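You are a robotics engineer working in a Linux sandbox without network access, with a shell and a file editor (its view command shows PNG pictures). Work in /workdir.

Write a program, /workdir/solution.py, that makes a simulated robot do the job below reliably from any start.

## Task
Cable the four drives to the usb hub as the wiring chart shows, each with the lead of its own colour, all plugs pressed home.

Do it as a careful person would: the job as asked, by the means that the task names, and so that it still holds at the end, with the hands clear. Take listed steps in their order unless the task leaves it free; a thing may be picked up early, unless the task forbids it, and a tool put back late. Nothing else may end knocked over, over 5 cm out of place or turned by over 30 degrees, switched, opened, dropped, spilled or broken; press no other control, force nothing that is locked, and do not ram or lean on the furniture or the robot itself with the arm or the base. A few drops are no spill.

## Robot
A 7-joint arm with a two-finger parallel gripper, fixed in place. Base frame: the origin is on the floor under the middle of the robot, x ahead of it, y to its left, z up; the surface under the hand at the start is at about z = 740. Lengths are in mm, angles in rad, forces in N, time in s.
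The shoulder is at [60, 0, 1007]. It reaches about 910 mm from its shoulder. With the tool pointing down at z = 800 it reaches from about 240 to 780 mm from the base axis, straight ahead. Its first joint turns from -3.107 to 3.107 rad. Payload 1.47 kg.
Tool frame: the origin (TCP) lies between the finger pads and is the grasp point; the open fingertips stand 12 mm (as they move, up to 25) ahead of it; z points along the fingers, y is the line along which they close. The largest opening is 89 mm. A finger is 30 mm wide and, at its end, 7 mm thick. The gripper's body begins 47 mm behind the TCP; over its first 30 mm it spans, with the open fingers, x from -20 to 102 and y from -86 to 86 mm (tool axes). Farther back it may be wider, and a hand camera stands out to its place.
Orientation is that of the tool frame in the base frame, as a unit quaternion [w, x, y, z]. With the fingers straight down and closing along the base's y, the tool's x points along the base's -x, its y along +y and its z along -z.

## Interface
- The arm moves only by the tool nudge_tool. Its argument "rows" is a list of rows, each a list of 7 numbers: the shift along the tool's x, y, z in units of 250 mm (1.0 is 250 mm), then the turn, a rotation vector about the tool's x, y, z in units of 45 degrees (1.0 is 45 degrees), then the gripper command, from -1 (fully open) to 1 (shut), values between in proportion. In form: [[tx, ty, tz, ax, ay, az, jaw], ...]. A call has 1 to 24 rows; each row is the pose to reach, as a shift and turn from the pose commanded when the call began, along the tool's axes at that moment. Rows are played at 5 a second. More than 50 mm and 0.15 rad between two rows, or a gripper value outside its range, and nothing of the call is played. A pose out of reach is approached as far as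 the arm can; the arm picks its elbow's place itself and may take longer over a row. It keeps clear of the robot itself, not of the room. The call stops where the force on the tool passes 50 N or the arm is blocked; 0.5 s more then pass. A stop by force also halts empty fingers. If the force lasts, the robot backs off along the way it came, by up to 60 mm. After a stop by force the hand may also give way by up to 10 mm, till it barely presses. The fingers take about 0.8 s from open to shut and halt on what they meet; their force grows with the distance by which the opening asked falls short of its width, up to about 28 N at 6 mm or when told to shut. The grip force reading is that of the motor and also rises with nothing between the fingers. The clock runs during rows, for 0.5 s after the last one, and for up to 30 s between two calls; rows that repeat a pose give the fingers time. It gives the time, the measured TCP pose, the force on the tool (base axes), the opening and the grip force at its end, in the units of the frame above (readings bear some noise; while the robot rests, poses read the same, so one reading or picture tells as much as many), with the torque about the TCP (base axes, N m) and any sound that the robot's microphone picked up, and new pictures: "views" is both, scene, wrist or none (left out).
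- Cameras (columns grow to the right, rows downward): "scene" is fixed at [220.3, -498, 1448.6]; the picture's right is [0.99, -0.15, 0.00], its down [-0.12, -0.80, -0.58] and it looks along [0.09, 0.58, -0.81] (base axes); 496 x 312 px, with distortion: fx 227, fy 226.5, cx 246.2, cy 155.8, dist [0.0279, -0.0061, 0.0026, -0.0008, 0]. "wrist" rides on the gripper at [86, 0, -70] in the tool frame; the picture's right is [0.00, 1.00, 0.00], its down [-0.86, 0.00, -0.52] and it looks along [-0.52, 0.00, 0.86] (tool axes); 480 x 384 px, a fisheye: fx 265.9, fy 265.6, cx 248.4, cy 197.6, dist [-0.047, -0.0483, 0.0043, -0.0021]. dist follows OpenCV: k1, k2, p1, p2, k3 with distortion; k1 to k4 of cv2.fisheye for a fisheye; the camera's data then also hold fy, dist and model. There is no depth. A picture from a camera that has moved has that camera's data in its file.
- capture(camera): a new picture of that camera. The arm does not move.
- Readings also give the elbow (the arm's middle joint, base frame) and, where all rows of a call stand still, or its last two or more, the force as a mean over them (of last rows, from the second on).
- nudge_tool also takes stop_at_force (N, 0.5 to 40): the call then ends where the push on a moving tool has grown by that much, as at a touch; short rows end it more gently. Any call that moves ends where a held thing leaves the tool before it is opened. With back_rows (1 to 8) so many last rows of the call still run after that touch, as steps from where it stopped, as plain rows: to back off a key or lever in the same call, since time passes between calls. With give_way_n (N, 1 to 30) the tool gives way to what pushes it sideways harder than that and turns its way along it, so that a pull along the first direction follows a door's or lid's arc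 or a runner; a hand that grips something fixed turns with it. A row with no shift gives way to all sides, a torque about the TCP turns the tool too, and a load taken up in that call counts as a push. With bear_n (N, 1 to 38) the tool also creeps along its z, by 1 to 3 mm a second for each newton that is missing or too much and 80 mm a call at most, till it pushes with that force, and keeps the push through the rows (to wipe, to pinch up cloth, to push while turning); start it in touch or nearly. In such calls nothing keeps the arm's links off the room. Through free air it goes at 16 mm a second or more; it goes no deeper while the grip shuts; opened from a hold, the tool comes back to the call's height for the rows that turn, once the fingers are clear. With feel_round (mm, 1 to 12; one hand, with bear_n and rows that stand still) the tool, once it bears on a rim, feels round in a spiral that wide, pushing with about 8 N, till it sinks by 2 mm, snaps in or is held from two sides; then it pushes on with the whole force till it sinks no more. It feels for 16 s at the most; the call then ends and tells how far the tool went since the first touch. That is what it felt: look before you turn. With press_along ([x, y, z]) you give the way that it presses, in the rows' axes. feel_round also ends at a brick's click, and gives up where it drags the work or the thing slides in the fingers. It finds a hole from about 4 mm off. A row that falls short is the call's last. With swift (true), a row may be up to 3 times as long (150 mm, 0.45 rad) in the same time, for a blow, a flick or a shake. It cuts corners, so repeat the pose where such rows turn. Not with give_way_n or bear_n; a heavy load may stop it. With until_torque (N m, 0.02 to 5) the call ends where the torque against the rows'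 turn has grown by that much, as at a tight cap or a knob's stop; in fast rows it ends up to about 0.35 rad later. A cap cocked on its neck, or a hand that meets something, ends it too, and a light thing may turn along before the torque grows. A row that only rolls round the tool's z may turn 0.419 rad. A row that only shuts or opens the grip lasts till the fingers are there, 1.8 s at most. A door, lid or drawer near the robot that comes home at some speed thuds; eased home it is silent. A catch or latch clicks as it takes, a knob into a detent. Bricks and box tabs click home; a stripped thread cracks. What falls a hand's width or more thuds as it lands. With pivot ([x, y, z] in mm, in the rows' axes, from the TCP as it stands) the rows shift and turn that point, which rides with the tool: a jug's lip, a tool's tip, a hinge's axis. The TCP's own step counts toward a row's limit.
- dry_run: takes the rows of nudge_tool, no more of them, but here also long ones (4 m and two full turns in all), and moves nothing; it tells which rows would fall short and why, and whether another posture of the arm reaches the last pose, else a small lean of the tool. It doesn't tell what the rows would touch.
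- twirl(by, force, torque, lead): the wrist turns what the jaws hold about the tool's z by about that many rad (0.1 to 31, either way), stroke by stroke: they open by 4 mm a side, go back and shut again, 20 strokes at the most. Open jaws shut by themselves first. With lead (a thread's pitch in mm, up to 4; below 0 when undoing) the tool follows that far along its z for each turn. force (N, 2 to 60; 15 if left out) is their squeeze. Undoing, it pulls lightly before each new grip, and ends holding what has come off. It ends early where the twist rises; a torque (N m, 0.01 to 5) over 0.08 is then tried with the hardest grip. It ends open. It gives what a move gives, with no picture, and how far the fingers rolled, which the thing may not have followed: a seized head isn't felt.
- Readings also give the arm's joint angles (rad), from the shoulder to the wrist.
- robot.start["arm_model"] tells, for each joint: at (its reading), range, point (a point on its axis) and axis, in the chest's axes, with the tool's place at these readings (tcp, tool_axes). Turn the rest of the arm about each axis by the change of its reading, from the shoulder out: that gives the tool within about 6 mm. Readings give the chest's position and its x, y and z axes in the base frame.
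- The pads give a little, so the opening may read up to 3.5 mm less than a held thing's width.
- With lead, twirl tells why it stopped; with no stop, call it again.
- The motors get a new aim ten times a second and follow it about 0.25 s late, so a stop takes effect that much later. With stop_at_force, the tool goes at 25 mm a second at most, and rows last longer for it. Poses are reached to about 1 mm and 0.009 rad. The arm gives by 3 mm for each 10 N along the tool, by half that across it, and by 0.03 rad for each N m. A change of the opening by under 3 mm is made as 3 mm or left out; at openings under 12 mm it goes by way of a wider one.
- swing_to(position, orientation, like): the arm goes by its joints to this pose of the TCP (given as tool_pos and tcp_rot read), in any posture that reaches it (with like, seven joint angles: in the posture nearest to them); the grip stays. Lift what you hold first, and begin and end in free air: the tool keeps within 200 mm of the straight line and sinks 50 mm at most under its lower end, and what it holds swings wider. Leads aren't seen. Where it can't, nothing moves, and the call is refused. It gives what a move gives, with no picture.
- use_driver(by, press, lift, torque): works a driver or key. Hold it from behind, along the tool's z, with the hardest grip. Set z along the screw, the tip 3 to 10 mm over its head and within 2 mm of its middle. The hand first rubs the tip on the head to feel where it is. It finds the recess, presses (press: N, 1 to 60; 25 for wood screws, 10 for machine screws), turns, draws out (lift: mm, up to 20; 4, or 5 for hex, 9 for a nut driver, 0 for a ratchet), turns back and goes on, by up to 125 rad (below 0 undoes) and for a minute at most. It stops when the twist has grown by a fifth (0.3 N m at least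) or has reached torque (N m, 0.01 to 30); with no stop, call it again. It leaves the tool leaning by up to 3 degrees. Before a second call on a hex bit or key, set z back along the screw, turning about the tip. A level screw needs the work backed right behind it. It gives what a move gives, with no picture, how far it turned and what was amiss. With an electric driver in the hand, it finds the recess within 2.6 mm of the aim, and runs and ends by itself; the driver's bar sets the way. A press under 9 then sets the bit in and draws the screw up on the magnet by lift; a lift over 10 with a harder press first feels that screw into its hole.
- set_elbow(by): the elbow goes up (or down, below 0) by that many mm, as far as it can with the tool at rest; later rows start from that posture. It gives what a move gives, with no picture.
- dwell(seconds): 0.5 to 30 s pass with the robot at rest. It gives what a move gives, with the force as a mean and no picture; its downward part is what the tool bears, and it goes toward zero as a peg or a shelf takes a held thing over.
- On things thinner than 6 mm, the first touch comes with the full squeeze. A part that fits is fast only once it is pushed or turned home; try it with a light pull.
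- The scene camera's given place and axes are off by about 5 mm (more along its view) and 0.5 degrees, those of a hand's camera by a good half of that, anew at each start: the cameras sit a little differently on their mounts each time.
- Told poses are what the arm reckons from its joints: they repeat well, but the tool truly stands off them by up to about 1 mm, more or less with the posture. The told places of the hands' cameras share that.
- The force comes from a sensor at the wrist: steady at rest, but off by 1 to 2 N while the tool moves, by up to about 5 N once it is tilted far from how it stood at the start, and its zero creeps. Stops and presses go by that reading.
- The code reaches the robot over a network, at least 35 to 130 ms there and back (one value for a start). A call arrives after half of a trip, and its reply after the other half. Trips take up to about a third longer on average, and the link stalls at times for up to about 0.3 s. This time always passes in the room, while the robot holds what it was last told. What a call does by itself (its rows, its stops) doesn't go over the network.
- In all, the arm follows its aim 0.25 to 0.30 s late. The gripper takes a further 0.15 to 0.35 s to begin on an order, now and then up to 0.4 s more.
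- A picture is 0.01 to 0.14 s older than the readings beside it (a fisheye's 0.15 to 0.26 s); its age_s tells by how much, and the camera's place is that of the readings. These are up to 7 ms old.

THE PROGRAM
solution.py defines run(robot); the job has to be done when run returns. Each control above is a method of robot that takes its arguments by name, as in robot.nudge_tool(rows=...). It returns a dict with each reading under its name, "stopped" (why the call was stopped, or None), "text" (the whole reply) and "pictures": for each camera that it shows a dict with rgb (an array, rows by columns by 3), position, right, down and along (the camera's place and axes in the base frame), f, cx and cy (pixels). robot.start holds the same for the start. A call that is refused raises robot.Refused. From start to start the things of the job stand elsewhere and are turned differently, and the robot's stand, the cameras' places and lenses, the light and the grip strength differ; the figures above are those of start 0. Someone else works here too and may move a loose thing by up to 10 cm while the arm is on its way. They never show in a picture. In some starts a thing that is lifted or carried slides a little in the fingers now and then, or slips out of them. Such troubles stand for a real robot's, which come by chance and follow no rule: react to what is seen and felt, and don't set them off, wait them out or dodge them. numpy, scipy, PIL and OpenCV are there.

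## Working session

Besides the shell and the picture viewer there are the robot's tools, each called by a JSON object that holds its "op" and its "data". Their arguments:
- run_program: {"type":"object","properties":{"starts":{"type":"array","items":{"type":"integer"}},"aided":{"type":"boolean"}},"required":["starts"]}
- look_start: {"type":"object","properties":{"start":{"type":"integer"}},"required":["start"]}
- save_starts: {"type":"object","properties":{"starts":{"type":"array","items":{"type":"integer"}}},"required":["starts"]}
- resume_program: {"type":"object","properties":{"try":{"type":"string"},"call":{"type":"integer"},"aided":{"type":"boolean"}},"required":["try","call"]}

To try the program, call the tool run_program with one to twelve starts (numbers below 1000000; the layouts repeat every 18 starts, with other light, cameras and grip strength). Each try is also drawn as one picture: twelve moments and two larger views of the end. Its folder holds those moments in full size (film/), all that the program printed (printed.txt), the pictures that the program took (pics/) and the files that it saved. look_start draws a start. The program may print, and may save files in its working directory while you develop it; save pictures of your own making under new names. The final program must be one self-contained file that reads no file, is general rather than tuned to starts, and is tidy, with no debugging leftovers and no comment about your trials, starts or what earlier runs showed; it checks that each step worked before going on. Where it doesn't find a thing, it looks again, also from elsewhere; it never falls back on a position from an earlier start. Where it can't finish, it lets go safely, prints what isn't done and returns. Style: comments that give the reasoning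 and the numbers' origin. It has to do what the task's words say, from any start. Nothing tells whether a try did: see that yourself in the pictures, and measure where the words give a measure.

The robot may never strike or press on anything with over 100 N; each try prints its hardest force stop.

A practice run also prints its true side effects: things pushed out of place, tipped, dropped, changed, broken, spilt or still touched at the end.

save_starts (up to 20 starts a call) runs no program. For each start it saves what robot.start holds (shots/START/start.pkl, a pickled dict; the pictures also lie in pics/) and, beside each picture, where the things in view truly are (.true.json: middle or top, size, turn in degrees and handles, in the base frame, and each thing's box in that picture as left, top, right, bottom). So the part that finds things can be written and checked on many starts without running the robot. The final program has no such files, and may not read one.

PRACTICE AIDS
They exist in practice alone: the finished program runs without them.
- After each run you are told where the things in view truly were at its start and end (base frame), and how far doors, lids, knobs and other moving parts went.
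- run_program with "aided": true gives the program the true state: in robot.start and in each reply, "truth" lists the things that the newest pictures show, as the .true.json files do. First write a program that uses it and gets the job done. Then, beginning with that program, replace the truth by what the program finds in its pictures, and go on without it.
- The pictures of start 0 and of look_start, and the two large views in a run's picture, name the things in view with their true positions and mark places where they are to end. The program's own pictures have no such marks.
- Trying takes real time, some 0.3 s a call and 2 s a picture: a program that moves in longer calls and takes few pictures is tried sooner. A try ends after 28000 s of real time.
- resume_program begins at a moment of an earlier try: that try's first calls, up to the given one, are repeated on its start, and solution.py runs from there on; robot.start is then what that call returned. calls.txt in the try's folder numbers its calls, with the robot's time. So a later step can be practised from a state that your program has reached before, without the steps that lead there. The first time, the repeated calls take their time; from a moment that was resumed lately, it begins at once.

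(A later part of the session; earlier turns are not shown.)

```bash
cd /workdir; cat src/a_head.py src/b_view.py
```

```text
"""Cable four drives to a USB hub as the wiring chart shows."""
import collections
import dataclasses
import itertools

import cv2
import numpy as np
from scipy.optimize import least_squares
from scipy.sparse.csgraph import minimum_spanning_tree, shortest_path
from scipy.spatial import cKDTree, distance_matrix
from scipy.spatial.transform import Rotation
from scipy.special import erf

UP = np.array([0.0, 0.0, 1.0])
COLOURS = ("red", "yellow", "green", "blue")

# Sizes of the things (mm), measured in close pictures and by touch.
TABLE_Z = 740.0                             # as told; refined from the ports' height
HUB_SIZE = (176.0, 90.0, 48.0)
HUB_MIDDLE = 4.5                            # the hub's middle lies so far behind its ports
DRIVE_SIZE = (21.0, 112.0, 90.0)            # the height is that over the table
RACK_SIZE = (176.0, 124.0, 40.0)
BANK_MIDDLE = 32.3                          # the drives' middle lies so far behind their ports
PORT_X = np.array([-63.0, -21.0, 21.0, 63.0])   # same pitch on the hub and on the bank
DIGIT_Y, DIGIT_HEIGHT = -26.0, 14.5         # the numbers printed before the hub's ports
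# White print at each port (a number, a drive's label): how far behind it, and half its field's size.
PRINT = {"hub": (DIGIT_Y, 10, 10), "bank": (54.5, 8, 27)}
SHELL, BODY, NECK = 10.0, 24.0, 10.0        # a plug's three stiff parts, from its tip
PLUG_LENGTH = SHELL + BODY + NECK
PLUG_WIDTH, PLUG_THICK, NECK_WIDTH = 16.0, 9.0, 6.0
# A plug's axes start at its tip: x is the way it points, y its width, z its thickness.
PLUG_MIDDLE = np.array([-SHELL - BODY / 2, 0.0, 0.0])
PLUG_TAIL = np.array([-PLUG_LENGTH, 0.0, 0.0])
CABLE_RADIUS = 2.0
CABLE_REACH = 215.0                         # of its 290 mm, what is left between two tight bends
# A lead with one plug in a port has dragged the other to so far off, with its tail raised by this angle.
LANDING = {"hub": (240.0, 0.3), "bank": (195.0, 0.45)}
HANG = 450.0                                # held so high, a lead hangs clear of the table and the hub
CABLE_TOP = 210.0                           # how high over the table a plugged lead can arch

# The hand, in tool axes.
FINGER_TIP, FINGER_HALF = 24.8, 15.0        # fingertips at small openings; half a finger's width
FULL_GAP = 89.0
GRASP_PLAY = 12.0                           # the fingers come down so much wider than the plug
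TIP_CLEARANCE = 0.7                         # and shut so far over the table
GRIP_PLAY = 1.2                             # shut on a plug, their opening reads within this of its width
CABLE_GAP = 20.0                            # their opening for a cable, whose place is less sure
CAMERA_AT = np.array([86.0, 0.0, -70.0])
HOVER = 20.0                                # a plug is brought so far over its port, then let down by feel
TWIST = 0.12                                # rad between tries at a port, which jams a plug turned by over half that
FINE = 0.5                                  # mm between samples where a place has to be exact
GIVE = 0.7                                  # mm that the aim must go on for each N of push


class Trouble(Exception):
    """A step did not work; the text says what was seen or felt."""


# ---------------------------------------------------------------- geometry

def unit(v):
    v = np.asarray(v, float)
    return v / (np.linalg.norm(v, axis=-1, keepdims=True) + 1e-12)


def turn(rotation_vector):
    return Rotation.from_rotvec(rotation_vector).as_matrix()


def level(heading):
    return np.array([np.cos(heading), np.sin(heading), 0.0])


def heading_of(v):
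    return float(np.arctan2(v[1], v[0]))


def wrap(angle):
    return (angle + np.pi) % (2 * np.pi) - np.pi


def crossing(a, b, c, d):
    """Whether the lines a-b and c-d cross, seen from above."""
    return bool(np.cross(b - a, c - a)[2] * np.cross(b - a, d - a)[2] < 0 > np.cross(d - c, a - c)[2] * np.cross(d - c, b - c)[2])


def leaning(heading, lean):
    """Tool axes with the camera toward `heading`, the fingers `lean` degrees from down toward it."""
    ahead, a = level(heading), np.radians(lean)
    x, z = ahead * np.cos(a) + UP * np.sin(a), ahead * np.sin(a) - UP * np.cos(a)
    return np.column_stack([x, np.cross(z, x), z])


class Pose:
    """A place p and axes R (its columns x, y, z)."""

    def __init__(self, p, R):
        self.p, self.R = np.array(p, float), np.array(R, float)
        self.x, self.y, self.z = self.R.T

    @staticmethod
    def flat(p, heading):
        return Pose(p, np.column_stack([level(heading), level(heading + np.pi / 2), UP]))

    def at(self, local):
        return np.asarray(local, float) @ self.R.T + self.p

    def local(self, points):
        return (np.asarray(points, float) - self.p) @ self.R

    def shifted(self, by):
        return Pose(self.p + by, self.R)

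    def turned(self, rotation_vector, about):
        R = turn(rotation_vector)
        return Pose(about + R @ (self.p - about), R @ self.R)

    def inverse(self):
        return Pose(-self.R.T @ self.p, self.R.T)

    def __matmul__(self, other):
        return Pose(self.at(other.p), self.R @ other.R)


class Box:
    """The space from `low` to `high` in the axes of `pose`."""

    def __init__(self, low, high, pose=Pose(np.zeros(3), np.eye(3))):
        self.low, self.high, self.pose = np.array(low, float), np.array(high, float), pose

    def distance(self, points):
        """Signed: below zero inside."""
        local = self.pose.local(points)
        out = np.maximum(self.low - local, local - self.high)
        most = np.maximum(np.maximum(out[..., 0], out[..., 1]), out[..., 2])
        out = np.maximum(out, 0)
        return np.sqrt(np.einsum("...i,...i", out, out)) + np.minimum(most, 0)

    def corners(self):
        return self.pose.at(list(itertools.product(*zip(self.low, self.high))))

    def range_from(self, eye, rays, grown):
        """How far each ray goes till it meets the box, made larger by `grown` (inf: it misses)."""
        start, way = self.pose.local(eye), (rays @ self.pose.R).T + 1e-12
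        a, b = (self.low - grown - start)[:, None] / way, (self.high + grown - start)[:, None] / way
        enter, leave = np.minimum(a, b).max(axis=0), np.maximum(a, b).min(axis=0)
        return np.where((enter < leave) & (enter > 0), enter, np.inf)


PLUG_BODY = Box((-SHELL - BODY, -PLUG_WIDTH / 2, -PLUG_THICK / 2), (-SHELL, PLUG_WIDTH / 2, PLUG_THICK / 2))
PLUG_CORNERS = np.vstack([PLUG_BODY.corners(), Box((-SHELL, -6, -2.25), (0, 6, 2.25)).corners()])


def hand_balls(gap):
    """The hand as balls (x, y, z, radius) in tool axes; the first FINGER_BALLS are the fingers."""
    def pair(xs, y, zs, radius):
        return [(x, side * y, z, radius) for x in xs for z in zs for side in (-1, 1)]

    return np.array(pair((-11.5, -4, 4, 11.5), gap / 2 + 3.5, (21.3, 13), 3.5)
                    + pair((-9, 0, 9), gap / 2 + 6, (2, -9), 6.5)
                    + pair((-7, 7), gap / 2 + 12, (-21,), 11) + pair((-6, 6), gap / 2 + 26, (-38,), 12)   # knuckles
                    + pair((-12, 12), 46, (-55,), 8) + pair((0,), 14, (-67,), 21) + pair((0,), 40, (-67,), 21)
                    + pair((0,), 24, (-110,), 38) + [(0, 0, z, 43) for z in (-155, -200, -245)]          # wrist
                    + pair((86,), 10, (-72,), 21) + [(65, 0, -110, 16), (-48, 0, -100, 15)])             # camera, connector


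FINGER_BALLS = 28


# ---------------------------------------------------------------- pictures

class View:
    """One picture with its camera. `mount` corrects the told camera: a shift (mm) and a turn
    (mrad) in its own axes."""

    def __init__(self, picture, mount=np.zeros(6)):
        self.rgb = np.asarray(picture["rgb"])
        self.told = Pose(picture["position"], np.column_stack([picture[k] for k in ("right", "down", "along")]))
        self.focal = np.array([picture["f"], picture.get("fy", picture["f"])])
        self.centre = np.array([picture["cx"], picture["cy"]])
        self.dist = np.array(picture.get("dist", np.zeros(5)), float)
        self.fisheye = picture.get("model") == "fisheye"
        self.grey = self.rgb.astype(np.float32) @ np.float32([0.30, 0.59, 0.11])
        self.white = self.rgb.min(axis=2).astype(np.float32)
        self.paint, self.cable = colour_maps(self.rgb)
        self.depth = self.alike = None              # see Bench.shade
        self.remount(mount)

    def remount(self, mount):
        self.pose = self.told @ Pose(mount[:3], turn(mount[3:] / 1000))

    def _radius(self, angle):
        return angle * np.polyval([*self.dist[3::-1], 1.0], angle * angle)

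    def project(self, points):
        """Pixels of points; those outside the lens's field land far outside the picture."""
        x, y, z = np.moveaxis(self.pose.local(points), -1, 0)
        side = np.hypot(x, y) + 1e-9
        angle = np.arctan2(side, z)
        if self.fisheye:
            gain = self._radius(angle) / side
            u, v = x * gain, y * gain
        else:
            k1, k2, p1, p2, k3 = self.dist
            x, y = x / np.maximum(z, 1), y / np.maximum(z, 1)
            r2 = x * x + y * y
            gain = 1 + r2 * (k1 + r2 * (k2 + r2 * k3))
            u = x * gain + 2 * p1 * x * y + p2 * (r2 + 2 * x * x)
            v = y * gain + 2 * p2 * x * y + p1 * (r2 + 2 * y * y)
        pixels = np.stack([u, v], axis=-1) * self.focal + self.centre
        return np.where((angle < 1.05)[..., None], pixels, -1000.0)    # the fisheye's rim

    def rays(self, pixels):
        """Directions of the hand camera's pixels."""
        flat = (np.asarray(pixels, float) - self.centre) / self.focal
        angles = np.linspace(0, 1.25, 500)
        angle = np.interp(np.linalg.norm(flat, axis=-1), self._radius(angles), angles)[..., None]
        return np.concatenate([unit(flat) * np.sin(angle), np.cos(angle)], axis=-1) @ self.pose.R.T

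    def lookup(self, points):
        """Row and column of each point, and whether the camera has a free sight of it."""
        pixels = np.rint(self.project(points)).astype(int)
        inside = np.clip(pixels, 0, np.array(self.grey.shape[::-1]) - 1)
        row, column = inside[..., 1], inside[..., 0]
        nearer = np.linalg.norm(points - self.pose.p, axis=-1) < self.depth[row, column]
        return row, column, nearer & (pixels == inside).all(axis=-1)

    def pixel_size(self, point):
        return np.linalg.norm(point - self.pose.p) / self.focal[0]

    def flatten(self, image, plane, half_x, half_y, step):
        """`image` as it lies on the x-y plane of `plane`: columns along x, rows along y."""
        x, y = np.meshgrid(ticks(half_x, step), ticks(half_y, step))
        pixels = self.project(plane.at(np.stack([x, y, 0 * x], axis=-1))).astype(np.float32)
        return cv2.remap(image, pixels[..., 0], pixels[..., 1], cv2.INTER_LINEAR)


def ticks(half, step):
    n = int(round(half / step))
    return np.arange(-n, n + 1) * step


def colour_maps(rgb):
    """Two maps for each of COLOURS: how surely a pixel has that paint (0 to 1), and whether it may
    be cable. Both go by ratios of channels, which do not change in shade."""
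    darkest = rgb[::3, ::3].min(axis=2)
    haze = np.percentile(darkest[darkest > 3], 2)   # stray light, which the black fingers show
    image = np.maximum(rgb.astype(np.float32) - 0.6 * haze, 0) + 4     # 4 keeps the grain of black things colourless
    lit = image[::3, ::3][image[::3, ::3].min(axis=2) > 70]
    if len(lit):                                    # most of the room is grey: take out the cast
        image /= np.median(lit / lit.mean(axis=1, keepdims=True), axis=0) ** 0.7
    image = cv2.GaussianBlur(image, (0, 0), 0.5)
    glare = np.clip(image.max(axis=2) - 135, 0, 0.6 * image.min(axis=2))       # white light off a glossy face
    r, g, b = np.moveaxis(np.log(image - glare[..., None]), -1, 0)
    # Each bound lies midway between the plugs and the likest other thing (mat, card, floor).
    margins = (np.minimum(r - g - 0.55, r - b - 0.45),
               np.minimum(np.minimum(r, g) - b - 0.60, 2 * (0.45 - np.abs(r - g - 0.1))),
               np.minimum(1.5 * (g - (r + b) / 2 - 0.3), 2 * np.minimum(g - r - 0.15, g - b - 0.05)),
               np.minimum(b - r - 0.75, 2 * (b - g - 0.15)))
    paint = np.clip(0.5 + np.stack(margins, axis=-1) / 0.5, 0, 1).astype(np.float32)
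    # A cable is so thin that blur pales it: it counts where it is more tinted than its surroundings.
    tint = (r - (g + b) / 2) + 0.866j * (g - b)
    around = [cv2.medianBlur(np.uint8(np.clip(128 + 100 * part, 0, 255)), 21) / 100 - 1.28
              for part in (tint.real, tint.imag)]
    extra = tint - around[0] - 1j * around[1]
    cable = []
    for hue in np.radians([0, 50, 140, 215]):
        own, added = tint * np.exp(-1j * hue), extra * np.exp(-1j * hue)
        cable.append((own.real > 0.15) & (added.real > 0.22) & (np.abs(np.angle(added)) < 0.43))
    return paint, (np.stack(cable, axis=-1) & (rgb.max(axis=2) > 35)[..., None]) | (paint > 0.5)


def peak(score, step):
    """The best value of a map and its place from the map's middle, between the samples."""
    row, column = np.unravel_index(np.argmax(score), score.shape)
    place = []
    for line, i in ((score[row], column), (score[:, column], row)):
        between = 0.0
        if 0 < i < len(line) - 1:
            between = 0.5 * (line[i - 1] - line[i + 1]) / (line[i - 1] - 2 * line[i] + line[i + 1] - 1e-9)
        place.append((i + between - (len(line) - 1) / 2) * step)
    return float(score[row, column]), np.array([*place, 0.0])


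def best_turn(guess, degrees, score_map, step):
    """Search a pattern on the level plane `guess`, turned by each of `degrees`: (score, pose)."""
    found = []
    for angle in degrees:
        plane = Pose(guess.p, turn(UP * np.radians(angle)) @ guess.R)
        score, place = peak(score_map(plane), step)
        found.append((score, Pose(plane.at(place), plane.R)))
    return max(found, key=lambda f: f[0])


def find_bank(view, guess, reach, degrees):
    """Four bars side by side, one of each colour. The pose is that of their row of ports."""
    step = 3.0

    def score_map(plane):
        bars = cv2.blur(view.flatten(view.paint, plane, reach + 80, reach + 60, step),
                        (int(DRIVE_SIZE[0] / step), int(DRIVE_SIZE[1] / step)))
        slots = np.max([np.roll(bars, -int(x / step), axis=1) for x in PORT_X], axis=0)
        return slots.prod(axis=2) ** 0.25

    score, middle = best_turn(guess.shifted(guess.y * BANK_MIDDLE), degrees, score_map, step)
    return score, middle.shifted(-middle.y * BANK_MIDDLE)


def digit_picture(digit, height, step, half_x, half_y):
    """A white digit on black, laid out as View.flatten gives it."""
    fine = 4
    size = (len(ticks(half_x, step)), len(ticks(half_y, step)))
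    sheet = np.zeros((300, 300), np.uint8)
    cv2.putText(sheet, str(digit), (60, 240), cv2.FONT_HERSHEY_SIMPLEX, 8, 255, 32)
    x, y, w, h = cv2.boundingRect(sheet)
    scale = fine * height / step / h
    warp = [[scale, 0, fine * size[0] / 2 - scale * (x + w / 2)], [0, -scale, fine * size[1] / 2 + scale * (y + h / 2)]]
    large = cv2.warpAffine(sheet, np.array(warp), (fine * size[0], fine * size[1]))
    return cv2.GaussianBlur(cv2.resize(large, size, interpolation=cv2.INTER_AREA).astype(np.float32), (0, 0), 1.0)


def find_hub(view, guess, reach, degrees):
    """The numbers 1 to 4 in a row. The pose is that of the row of ports, x from 1 to 4."""
    digits = [digit_picture(d, DIGIT_HEIGHT, 1.0, 12, 11) for d in (1, 2, 3, 4)]

    def score_map(plane):
        flat = cv2.GaussianBlur(view.flatten(view.white, plane, reach + PORT_X[-1] + 12, reach + 11, 1.0), (0, 0), 0.7)
        parts = [flat[:, first:first + 2 * reach + 25] for first in (PORT_X - PORT_X[0]).astype(int)]
        return np.mean([cv2.matchTemplate(part, digit, cv2.TM_CCOEFF_NORMED) for part, digit in zip(parts, digits)], axis=0)

    score, middle = best_turn(guess.shifted(guess.y * DIGIT_Y), degrees, score_map, 1.0)
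    return score, middle.shifted(-middle.y * DIGIT_Y)


def port_map(view, plane, reach):
    """How well a port explains the picture round each place within `reach` (0 to 1). A port is a
    13 x 5.5 mm slot in a thin rim; either may glint or be dark, so both brightnesses are free."""
    half_x, half_y = 6.0, 10.0
    x, y = np.meshgrid(ticks(half_x, FINE), ticks(half_y, FINE))
    blur = 1.3 * view.pixel_size(plane.p)

    def patch(a, b):
        return (erf((a - x) / blur) + erf((a + x) / blur)) * (erf((b - y) / blur) + erf((b + y) / blur))

    shapes = np.stack([1 + 0 * x, x, y, patch(2.75, 6.5), patch(3.5, 7.25)], axis=-1)
    basis = np.linalg.qr(shapes.reshape(-1, 5))[0].T.reshape(5, *x.shape).astype(np.float32)
    flat = view.flatten(view.grey, plane, half_x + reach, half_y + reach, FINE)
    flat -= flat.mean()
    parts = [cv2.matchTemplate(flat, b, cv2.TM_CCORR) ** 2 for b in basis]
    whole = cv2.matchTemplate(flat * flat, np.ones_like(basis[0]), cv2.TM_CCORR) - sum(parts[:3])
    return (parts[3] + parts[4]) / (np.maximum(whole, 0) + 2.0 * x.size)     # the sum is for the grain


def port_pose(row, index):
    return row.shifted(row.x * PORT_X[index])


# Something flat by which a row is found: its place in the row's axes, and a function like port_map.
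Mark = collections.namedtuple("Mark", "place score_map")
PORTS = [Mark(np.array([x, 0, 0]), port_map) for x in PORT_X]


def print_mark(views, row, x, y, half_x, half_y):
    """A piece of print as the views show it. It can still be seen when plugs fill the ports."""
    patch = np.median([view.flatten(view.white, Pose(row.at([x, y, 0]), row.R), half_x, half_y, FINE) for view in views], axis=0)

    def score_map(view, plane, reach):
        flat = view.flatten(view.white, plane, half_x + reach, half_y + reach, FINE)
        return np.maximum(cv2.matchTemplate(flat, patch, cv2.TM_CCOEFF_NORMED), 0) ** 2

    return Mark(np.array([x, y, 0]), score_map)


def find_marks(view, guess, marks, reach, degrees):
    """The pose of a row from its marks."""
    return best_turn(guess, degrees, lambda plane: np.mean(
        [mark.score_map(view, Pose(plane.at(mark.place), plane.R), reach) for mark in marks], axis=0), FINE)


def sight_marks(view, row, marks, reach):
    """(place in the row, place seen) for those marks that the view shows clearly within `reach`."""
    _, row = find_marks(view, row, marks, reach, [0])
    seen = []
    for mark in marks:
        score, off = peak(mark.score_map(view, Pose(row.at(mark.place), row.R), 2.5), FINE)
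        if score > 0.55 and np.abs(off).max() < 2.3:        # other things score under 0.4
            seen.append((mark.place, row.at(mark.place + off)))
    return seen
```

```bash
cd /workdir; cat src/c_bench.py
```

```text
# ---------------------------------------------------------------- what is on the table

def calibrate(views, rows):
    """Fit the camera's mount and the two rows of ports to views from several sides. Gives these
    and the median miss in pixels."""
    sightings = [(view, name, np.array(sight_marks(view, row, PORTS, 12))) for view in views for name, row in rows.items()]
    sightings = [(view, name, seen[:, 0], view.project(seen[:, 1])) for view, name, seen in sightings if len(seen)]
    if len(sightings) < 6:
        raise Trouble("too few ports were seen to calibrate the camera")

    def rows_of(x):
        return {name: Pose.flat(row.p + [*x[6 + 3 * k:8 + 3 * k], 0], heading_of(row.x) + x[8 + 3 * k] / 100)
                for k, (name, row) in enumerate(rows.items())}

    def misses(x):
        now = rows_of(x)
        for view in views:
            view.remount(x[:6])
        gaps = [view.project(now[name].at(places)) - pixels for view, name, places, pixels in sightings]
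        return np.r_[np.concatenate(gaps).ravel(), x[:6] / [10, 10, 10, 20, 20, 20]]    # told: a few mm, mrad

    fit = least_squares(misses, np.zeros(12), loss="soft_l1", f_scale=0.5)
    return fit.x[:6], rows_of(fit.x), float(np.median(np.abs(misses(fit.x)[:-6])))


def blobs(view, colour, radius):
    """Rays to the middles of the colour's patches that a disc of `radius` pixels fits in."""
    mask = view.paint[..., colour] > 0.5
    if view.alike is not None:
        mask &= ~view.alike[..., colour]
    core = cv2.distanceTransform(mask.astype(np.uint8), cv2.DIST_L2, 5) >= radius
    _, _, _, middles = cv2.connectedComponentsWithStats(cv2.dilate(core.astype(np.uint8), np.ones((3, 3))))
    return view.rays(middles[1:])


def crossings(views, colour, radius, miss):
    """Places where rays to the colour's patches in two views pass within `miss` of each other."""
    found = []
    for (a, rays_a), (b, rays_b) in itertools.combinations([(v.pose.p, blobs(v, colour, radius(v))) for v in views], 2):
        for u, v in itertools.product(rays_a, rays_b):
            s, t = np.linalg.lstsq(np.column_stack([u, -v]), b - a, rcond=None)[0]
            apart = np.linalg.norm(a + s * u - b - t * v)
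            if apart < miss and min(s, t) > 60:
                found.append((apart, (a + s * u + b + t * v) / 2))
    return [place for _, place in sorted(found, key=lambda f: f[0])]


def read_chart(views, bank):
    """The chart's box, and for each colour the index of its hub port. Each colour's line runs from
    a square (the drive) down to a tab, which stands over the number of its port."""
    tabs, squares = [], []
    for colour in range(4):
        marks = [p for p in crossings(views, colour, lambda view: 3.3, 4)
                 if bank.local(p)[1] > 140 and abs(bank.local(p)[0]) < 280 and bank.local(p)[2] > -55]
        if len(marks) < 2:
            raise Trouble(f"the chart's {COLOURS[colour]} line was not seen")
        tabs.append(min(marks, key=lambda p: p[2]))
        squares.append(max(marks, key=lambda p: p[2]))
    tabs, squares = np.array(tabs), np.array(squares)
    across = np.linalg.svd((tabs - tabs.mean(axis=0)) * [1, 1, 0])[2][0]
    across *= np.sign(across @ bank.x)
    normal = unit(np.cross(across, np.median(squares, axis=0) - np.median(tabs, axis=0)))
    sheet = Pose(tabs.mean(axis=0), np.column_stack([across, np.cross(normal, across), normal]))
    digits = [digit_picture(d, 36, 2.0, 20, 24) for d in (1, 2, 3, 4)]      # 36 mm high, 31 under the tabs
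    likeness = np.array([[max(cv2.matchTemplate(view.flatten(view.grey, Pose(tab - 31 * sheet.y, sheet.R), 30, 34, 2.0),
                                                digit, cv2.TM_CCOEFF_NORMED).max() for view in views)
                          for digit in digits] for tab in tabs])
    ports = max(itertools.permutations(range(4)), key=lambda order: likeness[range(4), order].sum())
    if likeness[range(4), ports].min() < 0.4 or np.ptp(tabs[:, 2]) > 25:
        raise Trouble("the chart's numbers could not be read")
    DBG('chart', likeness.round(2).tolist(), sheet.p, sheet.y)
    return Box((-240, -85, -10), (180, 245, 0), sheet), list(ports)         # the board, from the tabs' middle


def outline_distance(view, plug, pixels):
    """How far (in pixels) each pixel lies outside the outline of the plug's coloured parts: its
    body, and its neck, which tapers into the first, still straight piece of cable."""
    spots = view.project(plug.at(np.vstack([PLUG_BODY.corners(), PLUG_TAIL + [NECK, 0, 0], PLUG_TAIL - [NECK, 0, 0]])))
    hull = spots[cv2.convexHull(spots[:8].astype(np.float32), returnPoints=False)[:, 0]]
    outward = unit(np.roll(hull, -1, axis=0) - hull)[:, ::-1] * [1, -1]
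    to_body = (outward @ pixels.T - (outward * hull).sum(axis=1, keepdims=True)).max(axis=0)
    a, along = spots[8], spots[9] - spots[8]
    share = np.clip((pixels - a) @ along / (along @ along + 1e-9), 0, 1)
    radius = np.interp(share, [0, 0.6], [3.2, CABLE_RADIUS]) / view.pixel_size(plug.at(PLUG_TAIL))
    return np.minimum(to_body, np.hypot(*(pixels - a - np.outer(share, along)).T) - radius)


@dataclasses.dataclass(order=True)
class Match:
    """A plug's pose, with its mean overlap in the views that show it. The greater is the better."""
    overlap: float
    views: int
    plug: Pose = dataclasses.field(compare=False)


class PlugFit:
    """Matches a plug's outline to the paint round one place in several views."""

    def __init__(self, views, colour, place):
        self.windows = []
        for view in views:
            size = view.pixel_size(place)
            offsets = ticks(30 / size, max(1, int(1.2 / size)))
            pixels = np.rint(view.project(place)) + np.stack(np.meshgrid(offsets, offsets), axis=-1).reshape(-1, 2)
            pixels = pixels[((pixels >= 0) & (pixels < view.grey.shape[::-1])).all(axis=1)]
            column, row = pixels.astype(int).T
            paint = view.paint[row, column, colour]
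            covered = (paint < 0.5) & np.delete(view.cable[row, column], colour, axis=1).any(axis=1)
            telling = ((view.depth[row, column] > np.linalg.norm(place - view.pose.p))
                       & ~view.alike[row, column, colour] & ~covered)
            if telling.sum() > 0.15 * len(offsets) ** 2:
                self.windows.append((view, pixels[telling], paint[telling]))

    def _outside(self, plug, bloat):
        return [outline_distance(view, plug, pixels) - bloat for view, pixels, _ in self.windows]

    @staticmethod
    def _drawn(outside):
        return np.clip(0.5 - outside / 2.5, 0, 1)

    def overlaps(self, plug, bloat=0.0):
        """Shared area over joint area, for each view that has either. Paint that lies over 5 mm
        off is taken for the lead's own cable."""
        shares = []
        for outside, (view, _, paint) in zip(self._outside(plug, bloat), self.windows):
            drawn, paint = self._drawn(outside), paint * (outside < 5 / view.pixel_size(plug.p))
            joint = np.maximum(drawn, paint).sum()
            if joint > 60:
                shares.append(np.minimum(drawn, paint).sum() / joint)
        return shares or [0.0]

    def shows(self, plug):
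        """Whether a view has a free sight of most of the plug's body."""
        axis = plug.at([(-x, 0, PLUG_THICK / 2) for x in np.linspace(SHELL, SHELL + BODY, 8)])
        return any(view.lookup(axis)[2].mean() > 0.7 for view, _, _ in self.windows)

    def score(self, plug):
        return np.mean(self.overlaps(plug))

    def nearest(self, plug):
        """The pose, or one shifted and turned on the level where the plug has plainly moved."""
        if self.score(plug) > 0.6:
            return plug
        middle, turned = plug.at(PLUG_MIDDLE), [turn(UP * angle) @ plug.R for angle in ticks(0.6, 0.3)]
        return max((Pose(middle + [x, y, 0] - R @ PLUG_MIDDLE, R) for x in ticks(15, 5) for y in ticks(15, 5) for R in turned),
                   key=self.score)

    def refine(self, plug, shifts, turns, ground=None):
        """The best Match from shifting along and turning about the given base directions, with the
        plug resting on the height `ground` if that is given. The last unknown is the blur's
        bloating of the paint."""
        middle = plug.at(PLUG_MIDDLE)
        shifts, turns = np.reshape(shifts, (-1, 3)), np.reshape(turns, (-1, 3))

        def moved(x):
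            R = turn(x[len(shifts):-1] @ turns / 15) @ plug.R
            return Pose(middle + x[:len(shifts)] @ shifts - R @ PLUG_MIDDLE, R)

        def misses(x):
            gaps = [self._drawn(outside) - paint for outside, (_, _, paint) in zip(self._outside(moved(x), x[-1]), self.windows)]
            floating = 0 if ground is None else lowest(moved(x)) - ground
            return np.concatenate([*gaps, 0.1 * x[:-1], [1.5 * x[-1], 6 * floating]])

        x = least_squares(misses, np.zeros(len(shifts) + len(turns) + 1), max_nfev=15, ftol=2e-3, x_scale=3.0).x
        overlaps = self.overlaps(moved(x), np.clip(x[-1], -1.5, 1.5))
        return Match(np.mean(overlaps), len(overlaps), moved(x))


def tail_to_cable(views, colour, plug):
    """The plug, turned round if the cable leaves at its other end."""
    def cable_behind(pose):
        points = pose.at([(-x, 0, 0) for x in np.arange(PLUG_LENGTH - 4, PLUG_LENGTH + 14, 2)])
        sights = [view.lookup(points) for view in views]
        return (sum((view.cable[row, column, colour] & seen).sum() for view, (row, column, seen) in zip(views, sights))
                / (1 + sum(seen.sum() for _, _, seen in sights)))

    return max(plug, Pose(plug.at(2 * PLUG_MIDDLE), plug.R * [-1, -1, 1]), key=cable_behind)


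def lowest(plug):
    return plug.at(PLUG_CORNERS)[:, 2].min()


def plug_at(middle, heading, dip=0.0, roll=0.0):
    R = Rotation.from_euler("ZYX", [heading, dip, roll]).as_matrix()
    return Pose(middle - R @ PLUG_MIDDLE, R)


def standing(port, way=1):
    """A plug with its tip on a port's mouth; `way` (1 or -1) says which way round."""
    return Pose(port.p, np.column_stack([-UP, way * port.y, way * port.x]))


class Bench:
    """What is known of the table and the things on it."""

    def __init__(self, rows):
        self.rows = rows                            # "hub", "bank": the pose of its row of ports
        self.table = rows["hub"].p[2] - HUB_SIZE[2]
        self.port_of = {}                           # "hub", "bank": for each colour its port's index
        self.prints = {}                            # "hub", "bank": its marks other than the ports
        self.chart = None
        self.seated = set()                         # (colour, row name)
        self.strays = 0                             # of these, so many have been heard to come out
        self.cables = [np.zeros((0, 3)) for _ in COLOURS]
        self.plugs = [[] for _ in COLOURS]          # the loose ones

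    @property
    def site(self):
        """Axes on the table under the hub's ports: x to the right, y away from the robot."""
        hub, bank = self.rows["hub"], self.rows["bank"]
        return Pose.flat([*hub.p[:2], self.table], heading_of(hub.x + bank.x))

    def port(self, colour, name):
        return port_pose(self.rows[name], self.port_of[name][colour])

    def open_ports(self, colour):
        return [name for name in self.rows if (colour, name) not in self.seated]

    def fixed_end(self, colour):
        """The lead's plug that is home, if it has one."""
        return next((standing(self.port(c, name)).shifted(-UP * SHELL) for c, name in self.seated if c == colour), None)

    def other_cables(self, colour):
        return np.vstack(self.cables[:colour] + self.cables[colour + 1:])

    def drive(self, index):
        w, d, h = DRIVE_SIZE
        return Box((-w / 2, BANK_MIDDLE - d / 2, -h), (w / 2, BANK_MIDDLE + d / 2, 0), port_pose(self.rows["bank"], index))

    def housings(self):
        (w, d, h), (rack_w, rack_d, rack_h) = HUB_SIZE, RACK_SIZE
        return [Box((-w / 2, HUB_MIDDLE - d / 2, -h), (w / 2, HUB_MIDDLE + d / 2, 0), self.rows["hub"]),
                Box((-rack_w / 2, BANK_MIDDLE - rack_d / 2, -DRIVE_SIZE[2]),
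                    (rack_w / 2, BANK_MIDDLE + rack_d / 2, rack_h - DRIVE_SIZE[2]), self.rows["bank"])]

    def solids(self):
        half = np.array([PLUG_THICK, PLUG_WIDTH]) / 2
        plugs = [Box((*-half, 0), (*half, BODY + NECK), self.port(*seat)) for seat in self.seated]
        return self.housings() + [self.drive(i) for i in range(4)] + plugs + ([self.chart] if self.chart else [])

    def room(self, points):
        """Distance from each point to the nearest solid thing (the table aside), or to the ends of
        the stretch of table that the outlooks cover."""
        return np.min([490 - np.abs(self.site.local(points)[..., 0])] + [box.distance(points) for box in self.solids()], axis=0)

    def ground(self, point):
        """Height of the surface under a point."""
        tops = [box.pose.p[2] for box in [self.housings()[0]] + [self.drive(i) for i in range(4)]
                if box.distance(np.array([*point[:2], box.pose.p[2] - 5])) < 0]
        return max([self.table] + tops)

    def read_drives(self, view):
        """Which drive has which colour."""
        shares = np.array([view.flatten(view.paint, self.drive(i).pose.shifted(self.rows["bank"].y * 20), 6, 10, 1.0)
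                           .mean(axis=(0, 1)) for i in range(4)])
        self.port_of["bank"] = shares.argmax(axis=0).tolist()
        if sorted(self.port_of["bank"]) != [0, 1, 2, 3]:
            raise Trouble("the drives' colours could not be told apart")

    def shade(self, view, tool, gap):
        """Note in the view how far each pixel sees (depth), and where a drive or the chart has the
        colour of a lead (alike)."""
        height, width = view.grey.shape
        grid = np.stack(np.meshgrid(np.arange(0.5, width, 2), np.arange(0.5, height, 2)), axis=-1)
        rays = view.rays(grid.reshape(-1, 2))

        def reach(boxes, grown):
            ranges = np.min([box.range_from(view.pose.p, rays, grown) for box in boxes], axis=0)
            return np.minimum(ranges, 1e4).astype(np.float32)

        def whole(values):
            return cv2.resize(values.reshape(grid.shape[:2]), (width, height), interpolation=cv2.INTER_NEAREST)

        hand = [Box((-20, -60, -100), (20, 60, -47), tool)]
        for side, (thick, end) in itertools.product((-1, 1), ((7.5, FINGER_TIP), (12, 4), (22, -16), (45, -28))):
            inner, outer = sorted((side * gap / 2, side * (gap / 2 + thick)))
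            hand.append(Box((-FINGER_HALF, inner, -50), (FINGER_HALF, outer, end), tool))
        drives = [reach([self.drive(i)], 2.5) for i in self.port_of["bank"]]
        chart = reach([self.chart], 0)
        depth = np.min([reach(hand, 1) - 8, reach(self.housings(), 1), chart, *drives], axis=0) + 8
        view.depth = whole(depth * (rays @ view.pose.z > np.cos(0.98)))
        view.alike = np.stack([whole(np.minimum(drive, chart)) < 1e3 for drive in drives], axis=-1)

    def note_prints(self, views):
        self.prints = {name: [print_mark(views, row, x, *PRINT[name]) for x in PORT_X] for name, row in self.rows.items()}

    def update(self, views, pops):
        """Note where everything is now. `pops` plugs have been heard to leave a port since the last time."""
        for name in self.rows:
            self.follow_row(views, name)
        self.strays += pops
        for count, seat in sorted(((self.shown_empty(views, *seat), seat) for seat in self.seated), reverse=True):
            if count >= (2 if self.strays else 5):  # a cable across a plug can look like a mouth
                self.seated.remove(seat)
                self.strays = max(self.strays - 1, 0)
        self.cables = [self.trace_cable(views, colour) for colour in range(4)]
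        self.plugs = [self.find_plugs(views, colour) for colour in range(4)]

    def shown_empty(self, views, colour, name):
        """How many of the views show that no plug is in a port: on the hub there is no paint where it
        would stand; on a drive, which has the same paint, the bare mouth is seen."""
        def paint(view, pose):
            return view.flatten(view.paint, pose, 1, 2, 1.0).max(axis=2)

        port = self.port(colour, name)
        if name == "hub":
            body = port.shifted(UP * 0.75 * BODY)
            return sum(view.lookup(body.p)[2] and paint(view, body).max() < 0.3 for view in views)
        return sum(port_map(view, port, 2).max() > 0.55 and paint(view, port).min() < 0.6 for view in views)

    def follow_row(self, views, name):
        """Find a row again by its marks, searching widely if it has been moved."""
        marks = self.prints[name] + [PORTS[i] for c, i in enumerate(self.port_of[name]) if (c, name) not in self.seated]

        def fitted(row):
            """The count of sightings that agree, and the pose that they agree on."""
            def moved(x):
                return Pose.flat(row.p + [x[0], x[1], 0], heading_of(row.x) + x[2] / 100)

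            def misses(x):
                return np.r_[np.ravel(moved(x).at(seen[:, 0]) - seen[:, 1]), 0.1 * x]

            seen = np.reshape([entry for view in views for entry in sight_marks(view, row, marks, 10)], (-1, 2, 3))
            best = moved(least_squares(misses, np.zeros(3), loss="soft_l1", f_scale=0.5).x)
            return np.sum(np.linalg.norm(best.at(seen[:, 0]) - seen[:, 1], axis=1) < 1.5), best

        count, row = fitted(self.rows[name])
        if count < 2 * len(views):
            finder = find_hub if name == "hub" else find_bank
            for view in views:
                _, found = finder(view, self.rows[name], 130, range(-30, 31, 3))
                count, row = max((count, row), fitted(find_marks(view, found, marks, 15, range(-6, 7))[1]), key=lambda f: f[0])
            DBG('  searched', name, self.rows[name].local(row.p), count)
        DBG2('  row', name, count)
        if count >= 4:
            self.rows[name] = row

    def trace_cable(self, views, colour):
        """Points of a lead. Each of its pixels is tried at all heights; a height holds where no
        other view sees bare ground there and at least one sees the lead too."""
        heights = self.table + np.arange(CABLE_RADIUS, 250, 2.5)
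        masks = [view.cable[..., colour] & ~view.alike[..., colour] & (view.depth > 140) for view in views]
        anything = [cv2.dilate(view.cable.any(axis=2).astype(np.uint8), np.ones((3, 3))) > 0 for view in views]
        found = [np.zeros((0, 3))]
        for view, mask in zip(views, masks):
            inward = cv2.distanceTransform(mask.astype(np.uint8), cv2.DIST_L2, 3)
            spine = np.argwhere((inward > 1.2) & (inward >= cv2.dilate(inward, np.ones((3, 3)))))
            rays = view.rays(spine[::1 + len(spine) // 400, ::-1])
            rays = rays[rays[:, 2] < -0.3]
            ranges = (heights - view.pose.p[2]) / rays[:, 2:]
            points = view.pose.p + rays[:, None] * ranges[..., None]
            votes = np.where(ranges > 60, 0, -9)
            for other, own, any_colour in zip(views, masks, anything):
                if other is not view:
                    row, column, seen = other.lookup(points)
                    votes += seen * (own[row, column] - 9 * ~any_colour[row, column])
            best = (votes == votes.max(axis=1, keepdims=True)) & (votes > 0)
            first, last = best.argmax(axis=1), len(heights) - 1 - best[:, ::-1].argmax(axis=1)
            lying = best[:, 0] | best[:, 1]
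            sure = best.any(axis=1) & (lying | (last - first <= 8))
            found.append(points[np.arange(len(rays)), np.where(lying, 0, (first + last) // 2)][sure])
        points = np.vstack(found)
        return points[cKDTree(points).query_ball_point(points, 6.0, return_length=True) >= 6]    # no stray specks

    def resting(self, plug):
        return lowest(plug) < self.ground(plug.p) + 1

    def settle(self, fit, plug):
        """Refine a plug's pose. The pictures' depth is unsure and they hardly show a roll, so the
        plug is taken as resting squarely on the ground, and further as lying flat, unless that fits
        them clearly worse."""
        free = fit.refine(plug, np.eye(3), np.eye(3))
        ground = self.ground(free.plug.p)
        if lowest(free.plug) > ground + 12:
            return free
        middle, heading, dip = free.plug.at(PLUG_MIDDLE), heading_of(free.plug.x), np.arcsin(-free.plug.x[2])
        simple = max(fit.refine(plug_at(middle, heading, dip, roll), np.eye(3), [UP, level(heading + np.pi / 2)], ground)
                     for roll in (0, np.pi / 2))
        if simple.plug.x[2] > -0.15:
            flat = fit.refine(plug_at([*middle[:2], ground + PLUG_THICK / 2], heading), np.eye(3)[:2], UP)
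            simple = flat if flat.overlap > simple.overlap - 0.05 else simple
        return simple if simple.overlap > free.overlap - 0.07 or lowest(free.plug) < ground - 1 else free

    def pin_down(self, fit, plug, rolls=(0, -0.6, 0.6, np.pi / 2)):
        """Refine a plug's whole pose, from views good enough for that."""
        match = max(fit.refine(plug @ Pose(np.zeros(3), turn([roll, 0, 0])), np.eye(3), np.eye(3)) for roll in rolls)
        ground = self.ground(match.plug.p)
        return fit.refine(match.plug, np.eye(3), np.eye(3), ground) if lowest(match.plug) < ground + 3 else match

    def find_plugs(self, views, colour):
        """The loose plugs of one colour that the views show, the surest first."""
        def radius(view):                           # wider than the cable, thinner than a plug
            return 3.0 * view.focal[0] / (1.15 * (view.pose.p[2] - self.table))

        places = crossings(views, colour, radius, 7)
        for view in views:
            places += [view.pose.p + ray * (self.table + 5 - view.pose.p[2]) / ray[2]
                       for ray in blobs(view, colour, radius(view)) if ray[2] < -0.3]
        taken = [self.port(c, name).p + UP * z for c, name in self.seated if c == colour for z in (10, 28)]
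        tried, found = list(taken), []
        for place in places:
            x, y, z = self.site.local(place)
            if abs(x) > 420 or not -250 < y < 420 or z < -60 or any(np.linalg.norm(place - p) < 14 for p in tried):
                continue
            fit = PlugFit(views, colour, place)
            starts = [max((plug_at(place, heading, dip, roll) for heading in np.radians(range(0, 360, 30))), key=fit.score)
                      for dip, roll in ((0, 0), (0, 1.5), (0.6, 0), (1.2, 0))]
            if max(map(fit.score, starts)) < 0.4:
                continue
            match = max(fit.refine(start, np.eye(3), np.eye(3)) for start in (starts[0], max(starts[1:], key=fit.score)))
            if match.overlap > 0.5:
                match = self.settle(fit, tail_to_cable(views, colour, match.plug))
            tried.append(place)
            fresh = all(np.linalg.norm(match.plug.at(PLUG_MIDDLE) - p) > 14 for p in taken)
            if fresh and match.views >= (2 if self.resting(match.plug) else 3) and match.overlap > 0.64:
                found.append((match.overlap + 0.05 * match.views, match.plug))
                taken.append(match.plug.at(PLUG_MIDDLE))
            DBG2('  plug?', COLOURS[colour], self.site.local(place), round(match.overlap, 2), match.views)
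        return [plug for _, plug in sorted(found, key=lambda f: -f[0])]
```

```bash
cd /workdir; cat src/d_arm.py
```

```text
# ---------------------------------------------------------------- the arm

class Stand:
    """A pose of the hand, with the arm's posture for it, how risky it is and how far from any cable."""

    def __init__(self, pose, posture, cost=0.0, clearance=np.inf):
        self.pose, self.posture, self.cost, self.clearance = pose, posture, cost, clearance


class Kinematics:
    """The told arm model, for many postures at once. It chooses postures and foresees the way
    between them; the robot's own, finer model then meets the poses."""

    def __init__(self, start):
        model = start["arm_model"]
        chest = Pose(start["chest position"], np.transpose(start["chest axes"]))
        self.rest, self.range = np.array(model["at"]), np.array(model["range"])
        self.points, self.axes = chest.at(model["point"]), unit(model["axis"]) @ chest.R.T
        self.tool = chest @ Pose(model["tcp"], np.transpose(model["tool_axes"]))
        self.shoulder = self.points[0]
        self.crosses = [np.cross(np.eye(3), axis) for axis in self.axes]

    def forward(self, q):
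        """TCP, tool axes, joint points and joint axes for each row of joint angles."""
        R, shift = np.tile(np.eye(3), (len(q), 1, 1)), np.zeros((len(q), 3))
        points, axes = [], []
        for point, axis, cross, angle in zip(self.points, self.axes, self.crosses, (q - self.rest).T):
            points.append(R @ point + shift)
            axes.append(R @ axis)
            angle = angle[:, None, None]
            R = R @ (np.eye(3) + np.sin(angle) * cross + (1 - np.cos(angle)) * (cross @ cross))
            shift = points[-1] - R @ point
        return R @ self.tool.p + shift, R @ self.tool.R, np.stack(points, 1), np.stack(axes, 1)

    def solve(self, p, R, q, rounds=45):
        """Damped least squares from q. The spare joint keeps the elbow up, the wrist unflipped
        and all joints off their ends. Gives the postures and whether each is good."""
        q = np.array(q, float)
        for i in range(rounds):
            now_p, now_R, points, axes = self.forward(q)
            error = np.hstack([(p - now_p) / 300, Rotation.from_matrix(R @ now_R.transpose(0, 2, 1)).as_rotvec()])
            Jt = np.concatenate([np.cross(axes, now_p[:, None] - points) / 300, axes], axis=2)
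            J = Jt.transpose(0, 2, 1)
            wish = 0.8 * (np.clip(q, self.range[:, 0] + 0.45, self.range[:, 1] - 0.45) - q)
            wish = (wish - q * [0, 0, 0.12, 0, 0.08, 0, 0]) * (i < rounds - 8)
            rest = error[..., None] - J @ wish[..., None]
            step = wish + (Jt @ np.linalg.solve(J @ Jt + 2e-3 * np.eye(6), rest))[..., 0]
            q += step * np.minimum(1, 0.35 / (np.abs(step).max(axis=1, keepdims=True) + 1e-9))
        inside = ((q > self.range[:, 0] + 0.15) & (q < self.range[:, 1] - 0.15)).all(axis=1)
        # The elbow must be neither stretched nor folded up.
        return q, inside & (np.linalg.norm(error, axis=1) < 0.005) & (q[:, 3] > 0.75) & (q[:, 3] < 2.95)

    def postures(self, poses):
        """The best posture for each pose and how awkward it is (inf where there is none)."""
        p, R = np.array([pose.p for pose in poses]), np.array([pose.R for pose in poses])
        bearing = np.arctan2(*(p - self.shoulder).T[1::-1])
        roll = wrap(bearing - np.arctan2(R[:, 0, 1], -R[:, 1, 1]))
        seeds = np.tile([0, 0.1, 0, 2.0, 0, 0.9, 0], (len(p), 1))
        seeds[:, 0], seeds[:, 6] = bearing, roll
        # With the camera toward the robot the last joint is near one end or the other: try both.
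        twice = np.flatnonzero(np.abs(roll) > 2.4)
        other = seeds[twice]
        other[:, 6] -= 2 * np.pi * np.sign(other[:, 6])
        which = np.r_[np.arange(len(p)), twice]
        q, good = self.solve(p[which], R[which], np.vstack([seeds, other]))
        tight = np.abs(np.clip(q, self.range[:, 0] + 0.45, self.range[:, 1] - 0.45) - q).sum(axis=1)
        elbow = np.abs(np.clip(q[:, 3], 1.2, 2.5) - q[:, 3])
        backward = np.maximum(-0.5 - q[:, 1], 0)    # the robot shuns an elbow far behind the shoulder
        cost = np.where(good, 0.5 * q[:, 2] ** 2 + 0.3 * q[:, 4] ** 2 + 4 * tight + 3 * elbow + 4 * backward, np.inf)
        for k, i in enumerate(twice, len(p)):
            if cost[k] < cost[i]:
                q[i], cost[i] = q[k], cost[k]
        return q[:len(p)], cost[:len(p)]

    def stations(self, start, end, stride, depth=3):
        """Stands after `start` up to `end`, so close together that going by the joints keeps the TCP
        within 12 mm of the straight line, and that no joint turns by more than `stride` at a time."""
        between, middle = (start.posture + end.posture)[None] / 2, (start.pose.p + end.pose.p) / 2
        p, R, _, _ = self.forward(between)
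        if depth == 0 or np.linalg.norm((p[0] - middle) * [1, 1, 1.5]) < 12 and np.abs(end.posture - start.posture).max() < stride:
            return [end]
        q, good = self.solve(middle[None], R, between, rounds=8)
        if not good[0]:
            return [end]
        halt = Stand(Pose(middle, R[0]), q[0])
        return self.stations(start, halt, stride, depth - 1) + self.stations(halt, end, stride, depth - 1)


class Arm:
    """The robot's controls in base-frame terms, with its newest readings. Rows count from the
    pose last commanded, `aim`, which under load lies well beyond the measured `pose`."""

    def __init__(self, robot):
        self.robot = robot
        self.jaw = -1.0
        self.snapped = False                        # a plug was heard to go home
        self.pops = 0                               # so many were heard to come out
        self._read(robot.start, None)

    def _read(self, reply, aim):
        w, *xyz = reply["tcp_rot"]
        self.pose = Pose(reply["tool_pos"], Rotation.from_quat([*xyz, w]).as_matrix())
        self.aim = self.pose if aim is None or reply["stopped"] else aim
        self.joints = np.array(reply["joint angles"])
        self.force = np.array(reply["force"])
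        self.gap = reply["finger_gap"]
        heard = str(reply.get("heard"))
        self.snapped |= "snap" in heard or "click" in heard
        self.pops += heard.count("pop")
        return reply["stopped"]

    def _call(self, control, aim, **arguments):
        try:
            return self._read(control(**arguments), aim)
        except self.robot.Refused as refusal:
            raise Trouble(f"the robot refused a move: {refusal}") from None

    def follow(self, poses, **options):
        """One row for each pose; gives why the call was stopped, or None."""
        steps = [self.aim.inverse() @ pose for pose in poses]
        rows = [np.r_[step.p / 250, Rotation.from_matrix(step.R).as_rotvec() / (np.pi / 4), self.jaw].tolist()
                for step in steps]
        return self._call(self.robot.nudge_tool, poses[-1], rows=rows, **options)

    def move(self, goal, step=20.0, **options):
        """A straight move in rows of `step` mm."""
        shift, twist = goal.p - self.aim.p, Rotation.from_matrix(goal.R @ self.aim.R.T).as_rotvec()
        count = int(np.clip(np.ceil(max(np.linalg.norm(shift) / step, np.linalg.norm(twist) / 0.11)), 1, 24))
        return self.follow([Pose(self.aim.p + share * shift, turn(share * twist) @ self.aim.R)
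                            for share in np.arange(1, count + 1) / count], **options)

    def shift(self, by, step=20.0, **options):
        return self.move(self.aim.shifted(by), step, **options)

    def reach(self, goal):
        """A short move, with a correction where the joints' friction leaves the tool off the goal."""
        self.move(goal, step=8)
        for _ in range(2):
            if np.linalg.norm(self.pose.p - goal.p) > 0.5:
                self.shift(0.5 * (goal.p - self.pose.p))

    def touch(self, by, step=1.2):
        """Creep till something is felt; gives whether it was."""
        return bool(self.shift(by, step, stop_at_force=2))

    def push(self, force, free, line):
        """Push down in steps, up to `force` over the reading `free`, till a snap is heard. The arm
        gives sideways too, which would tilt the plug, so each step steers the tool back under the
        point `line`. Across the fingers the plug cannot tilt: that way the port may guide it. Gives
        whether the push stayed straight: a plug that buckles thrusts sideways and pries the fingers open."""
        gap = self.gap
        for _ in range(14):
            load = self.force - free
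            missing = force - load[2]
            if np.hypot(*load[:2]) > 4 + 0.2 * load[2] or abs(self.gap - gap) > 0.8 or (line - self.pose.p)[2] > SHELL + 4:
                return False
            if self.snapped or missing < 1.5:
                return True
            steering = 0.6 * (line - self.pose.p) + 0.2 * (load @ self.pose.y) * self.pose.y
            if self.shift([*np.clip(steering[:2], -1, 1), -min(4, GIVE * missing)], step=1.5):
                return False
        return True

    def ease(self):
        """Stop pushing."""
        self.move(self.pose, step=8)

    def swing_to(self, stand):
        """Go to a stand by the joints, or by rows where the robot finds no such way."""
        x, y, z, w = Rotation.from_matrix(stand.pose.R).as_quat().tolist()
        try:
            return self._call(self.robot.swing_to, stand.pose, position=stand.pose.p.tolist(), orientation=[w, x, y, z],
                              like=stand.posture.tolist())
        except Trouble:
            return self.move(stand.pose)

    def creep_to(self, stand):
        """Go to a stand by feel. Rows let the elbow wander, so it is then brought back to the planned posture."""
        stopped = self.move(stand.pose, stop_at_force=7)
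        if not stopped and np.abs(self.joints - stand.posture)[:3].max() > 0.35:
            DBG('  elbow', self.joints, stand.posture)
            return self.swing_to(stand)
        return stopped

    def grip(self, gap):
        self.jaw = float(np.clip(1 - 2 * gap / FULL_GAP, -1, 1))
        return self.follow([self.aim] * 2)
```

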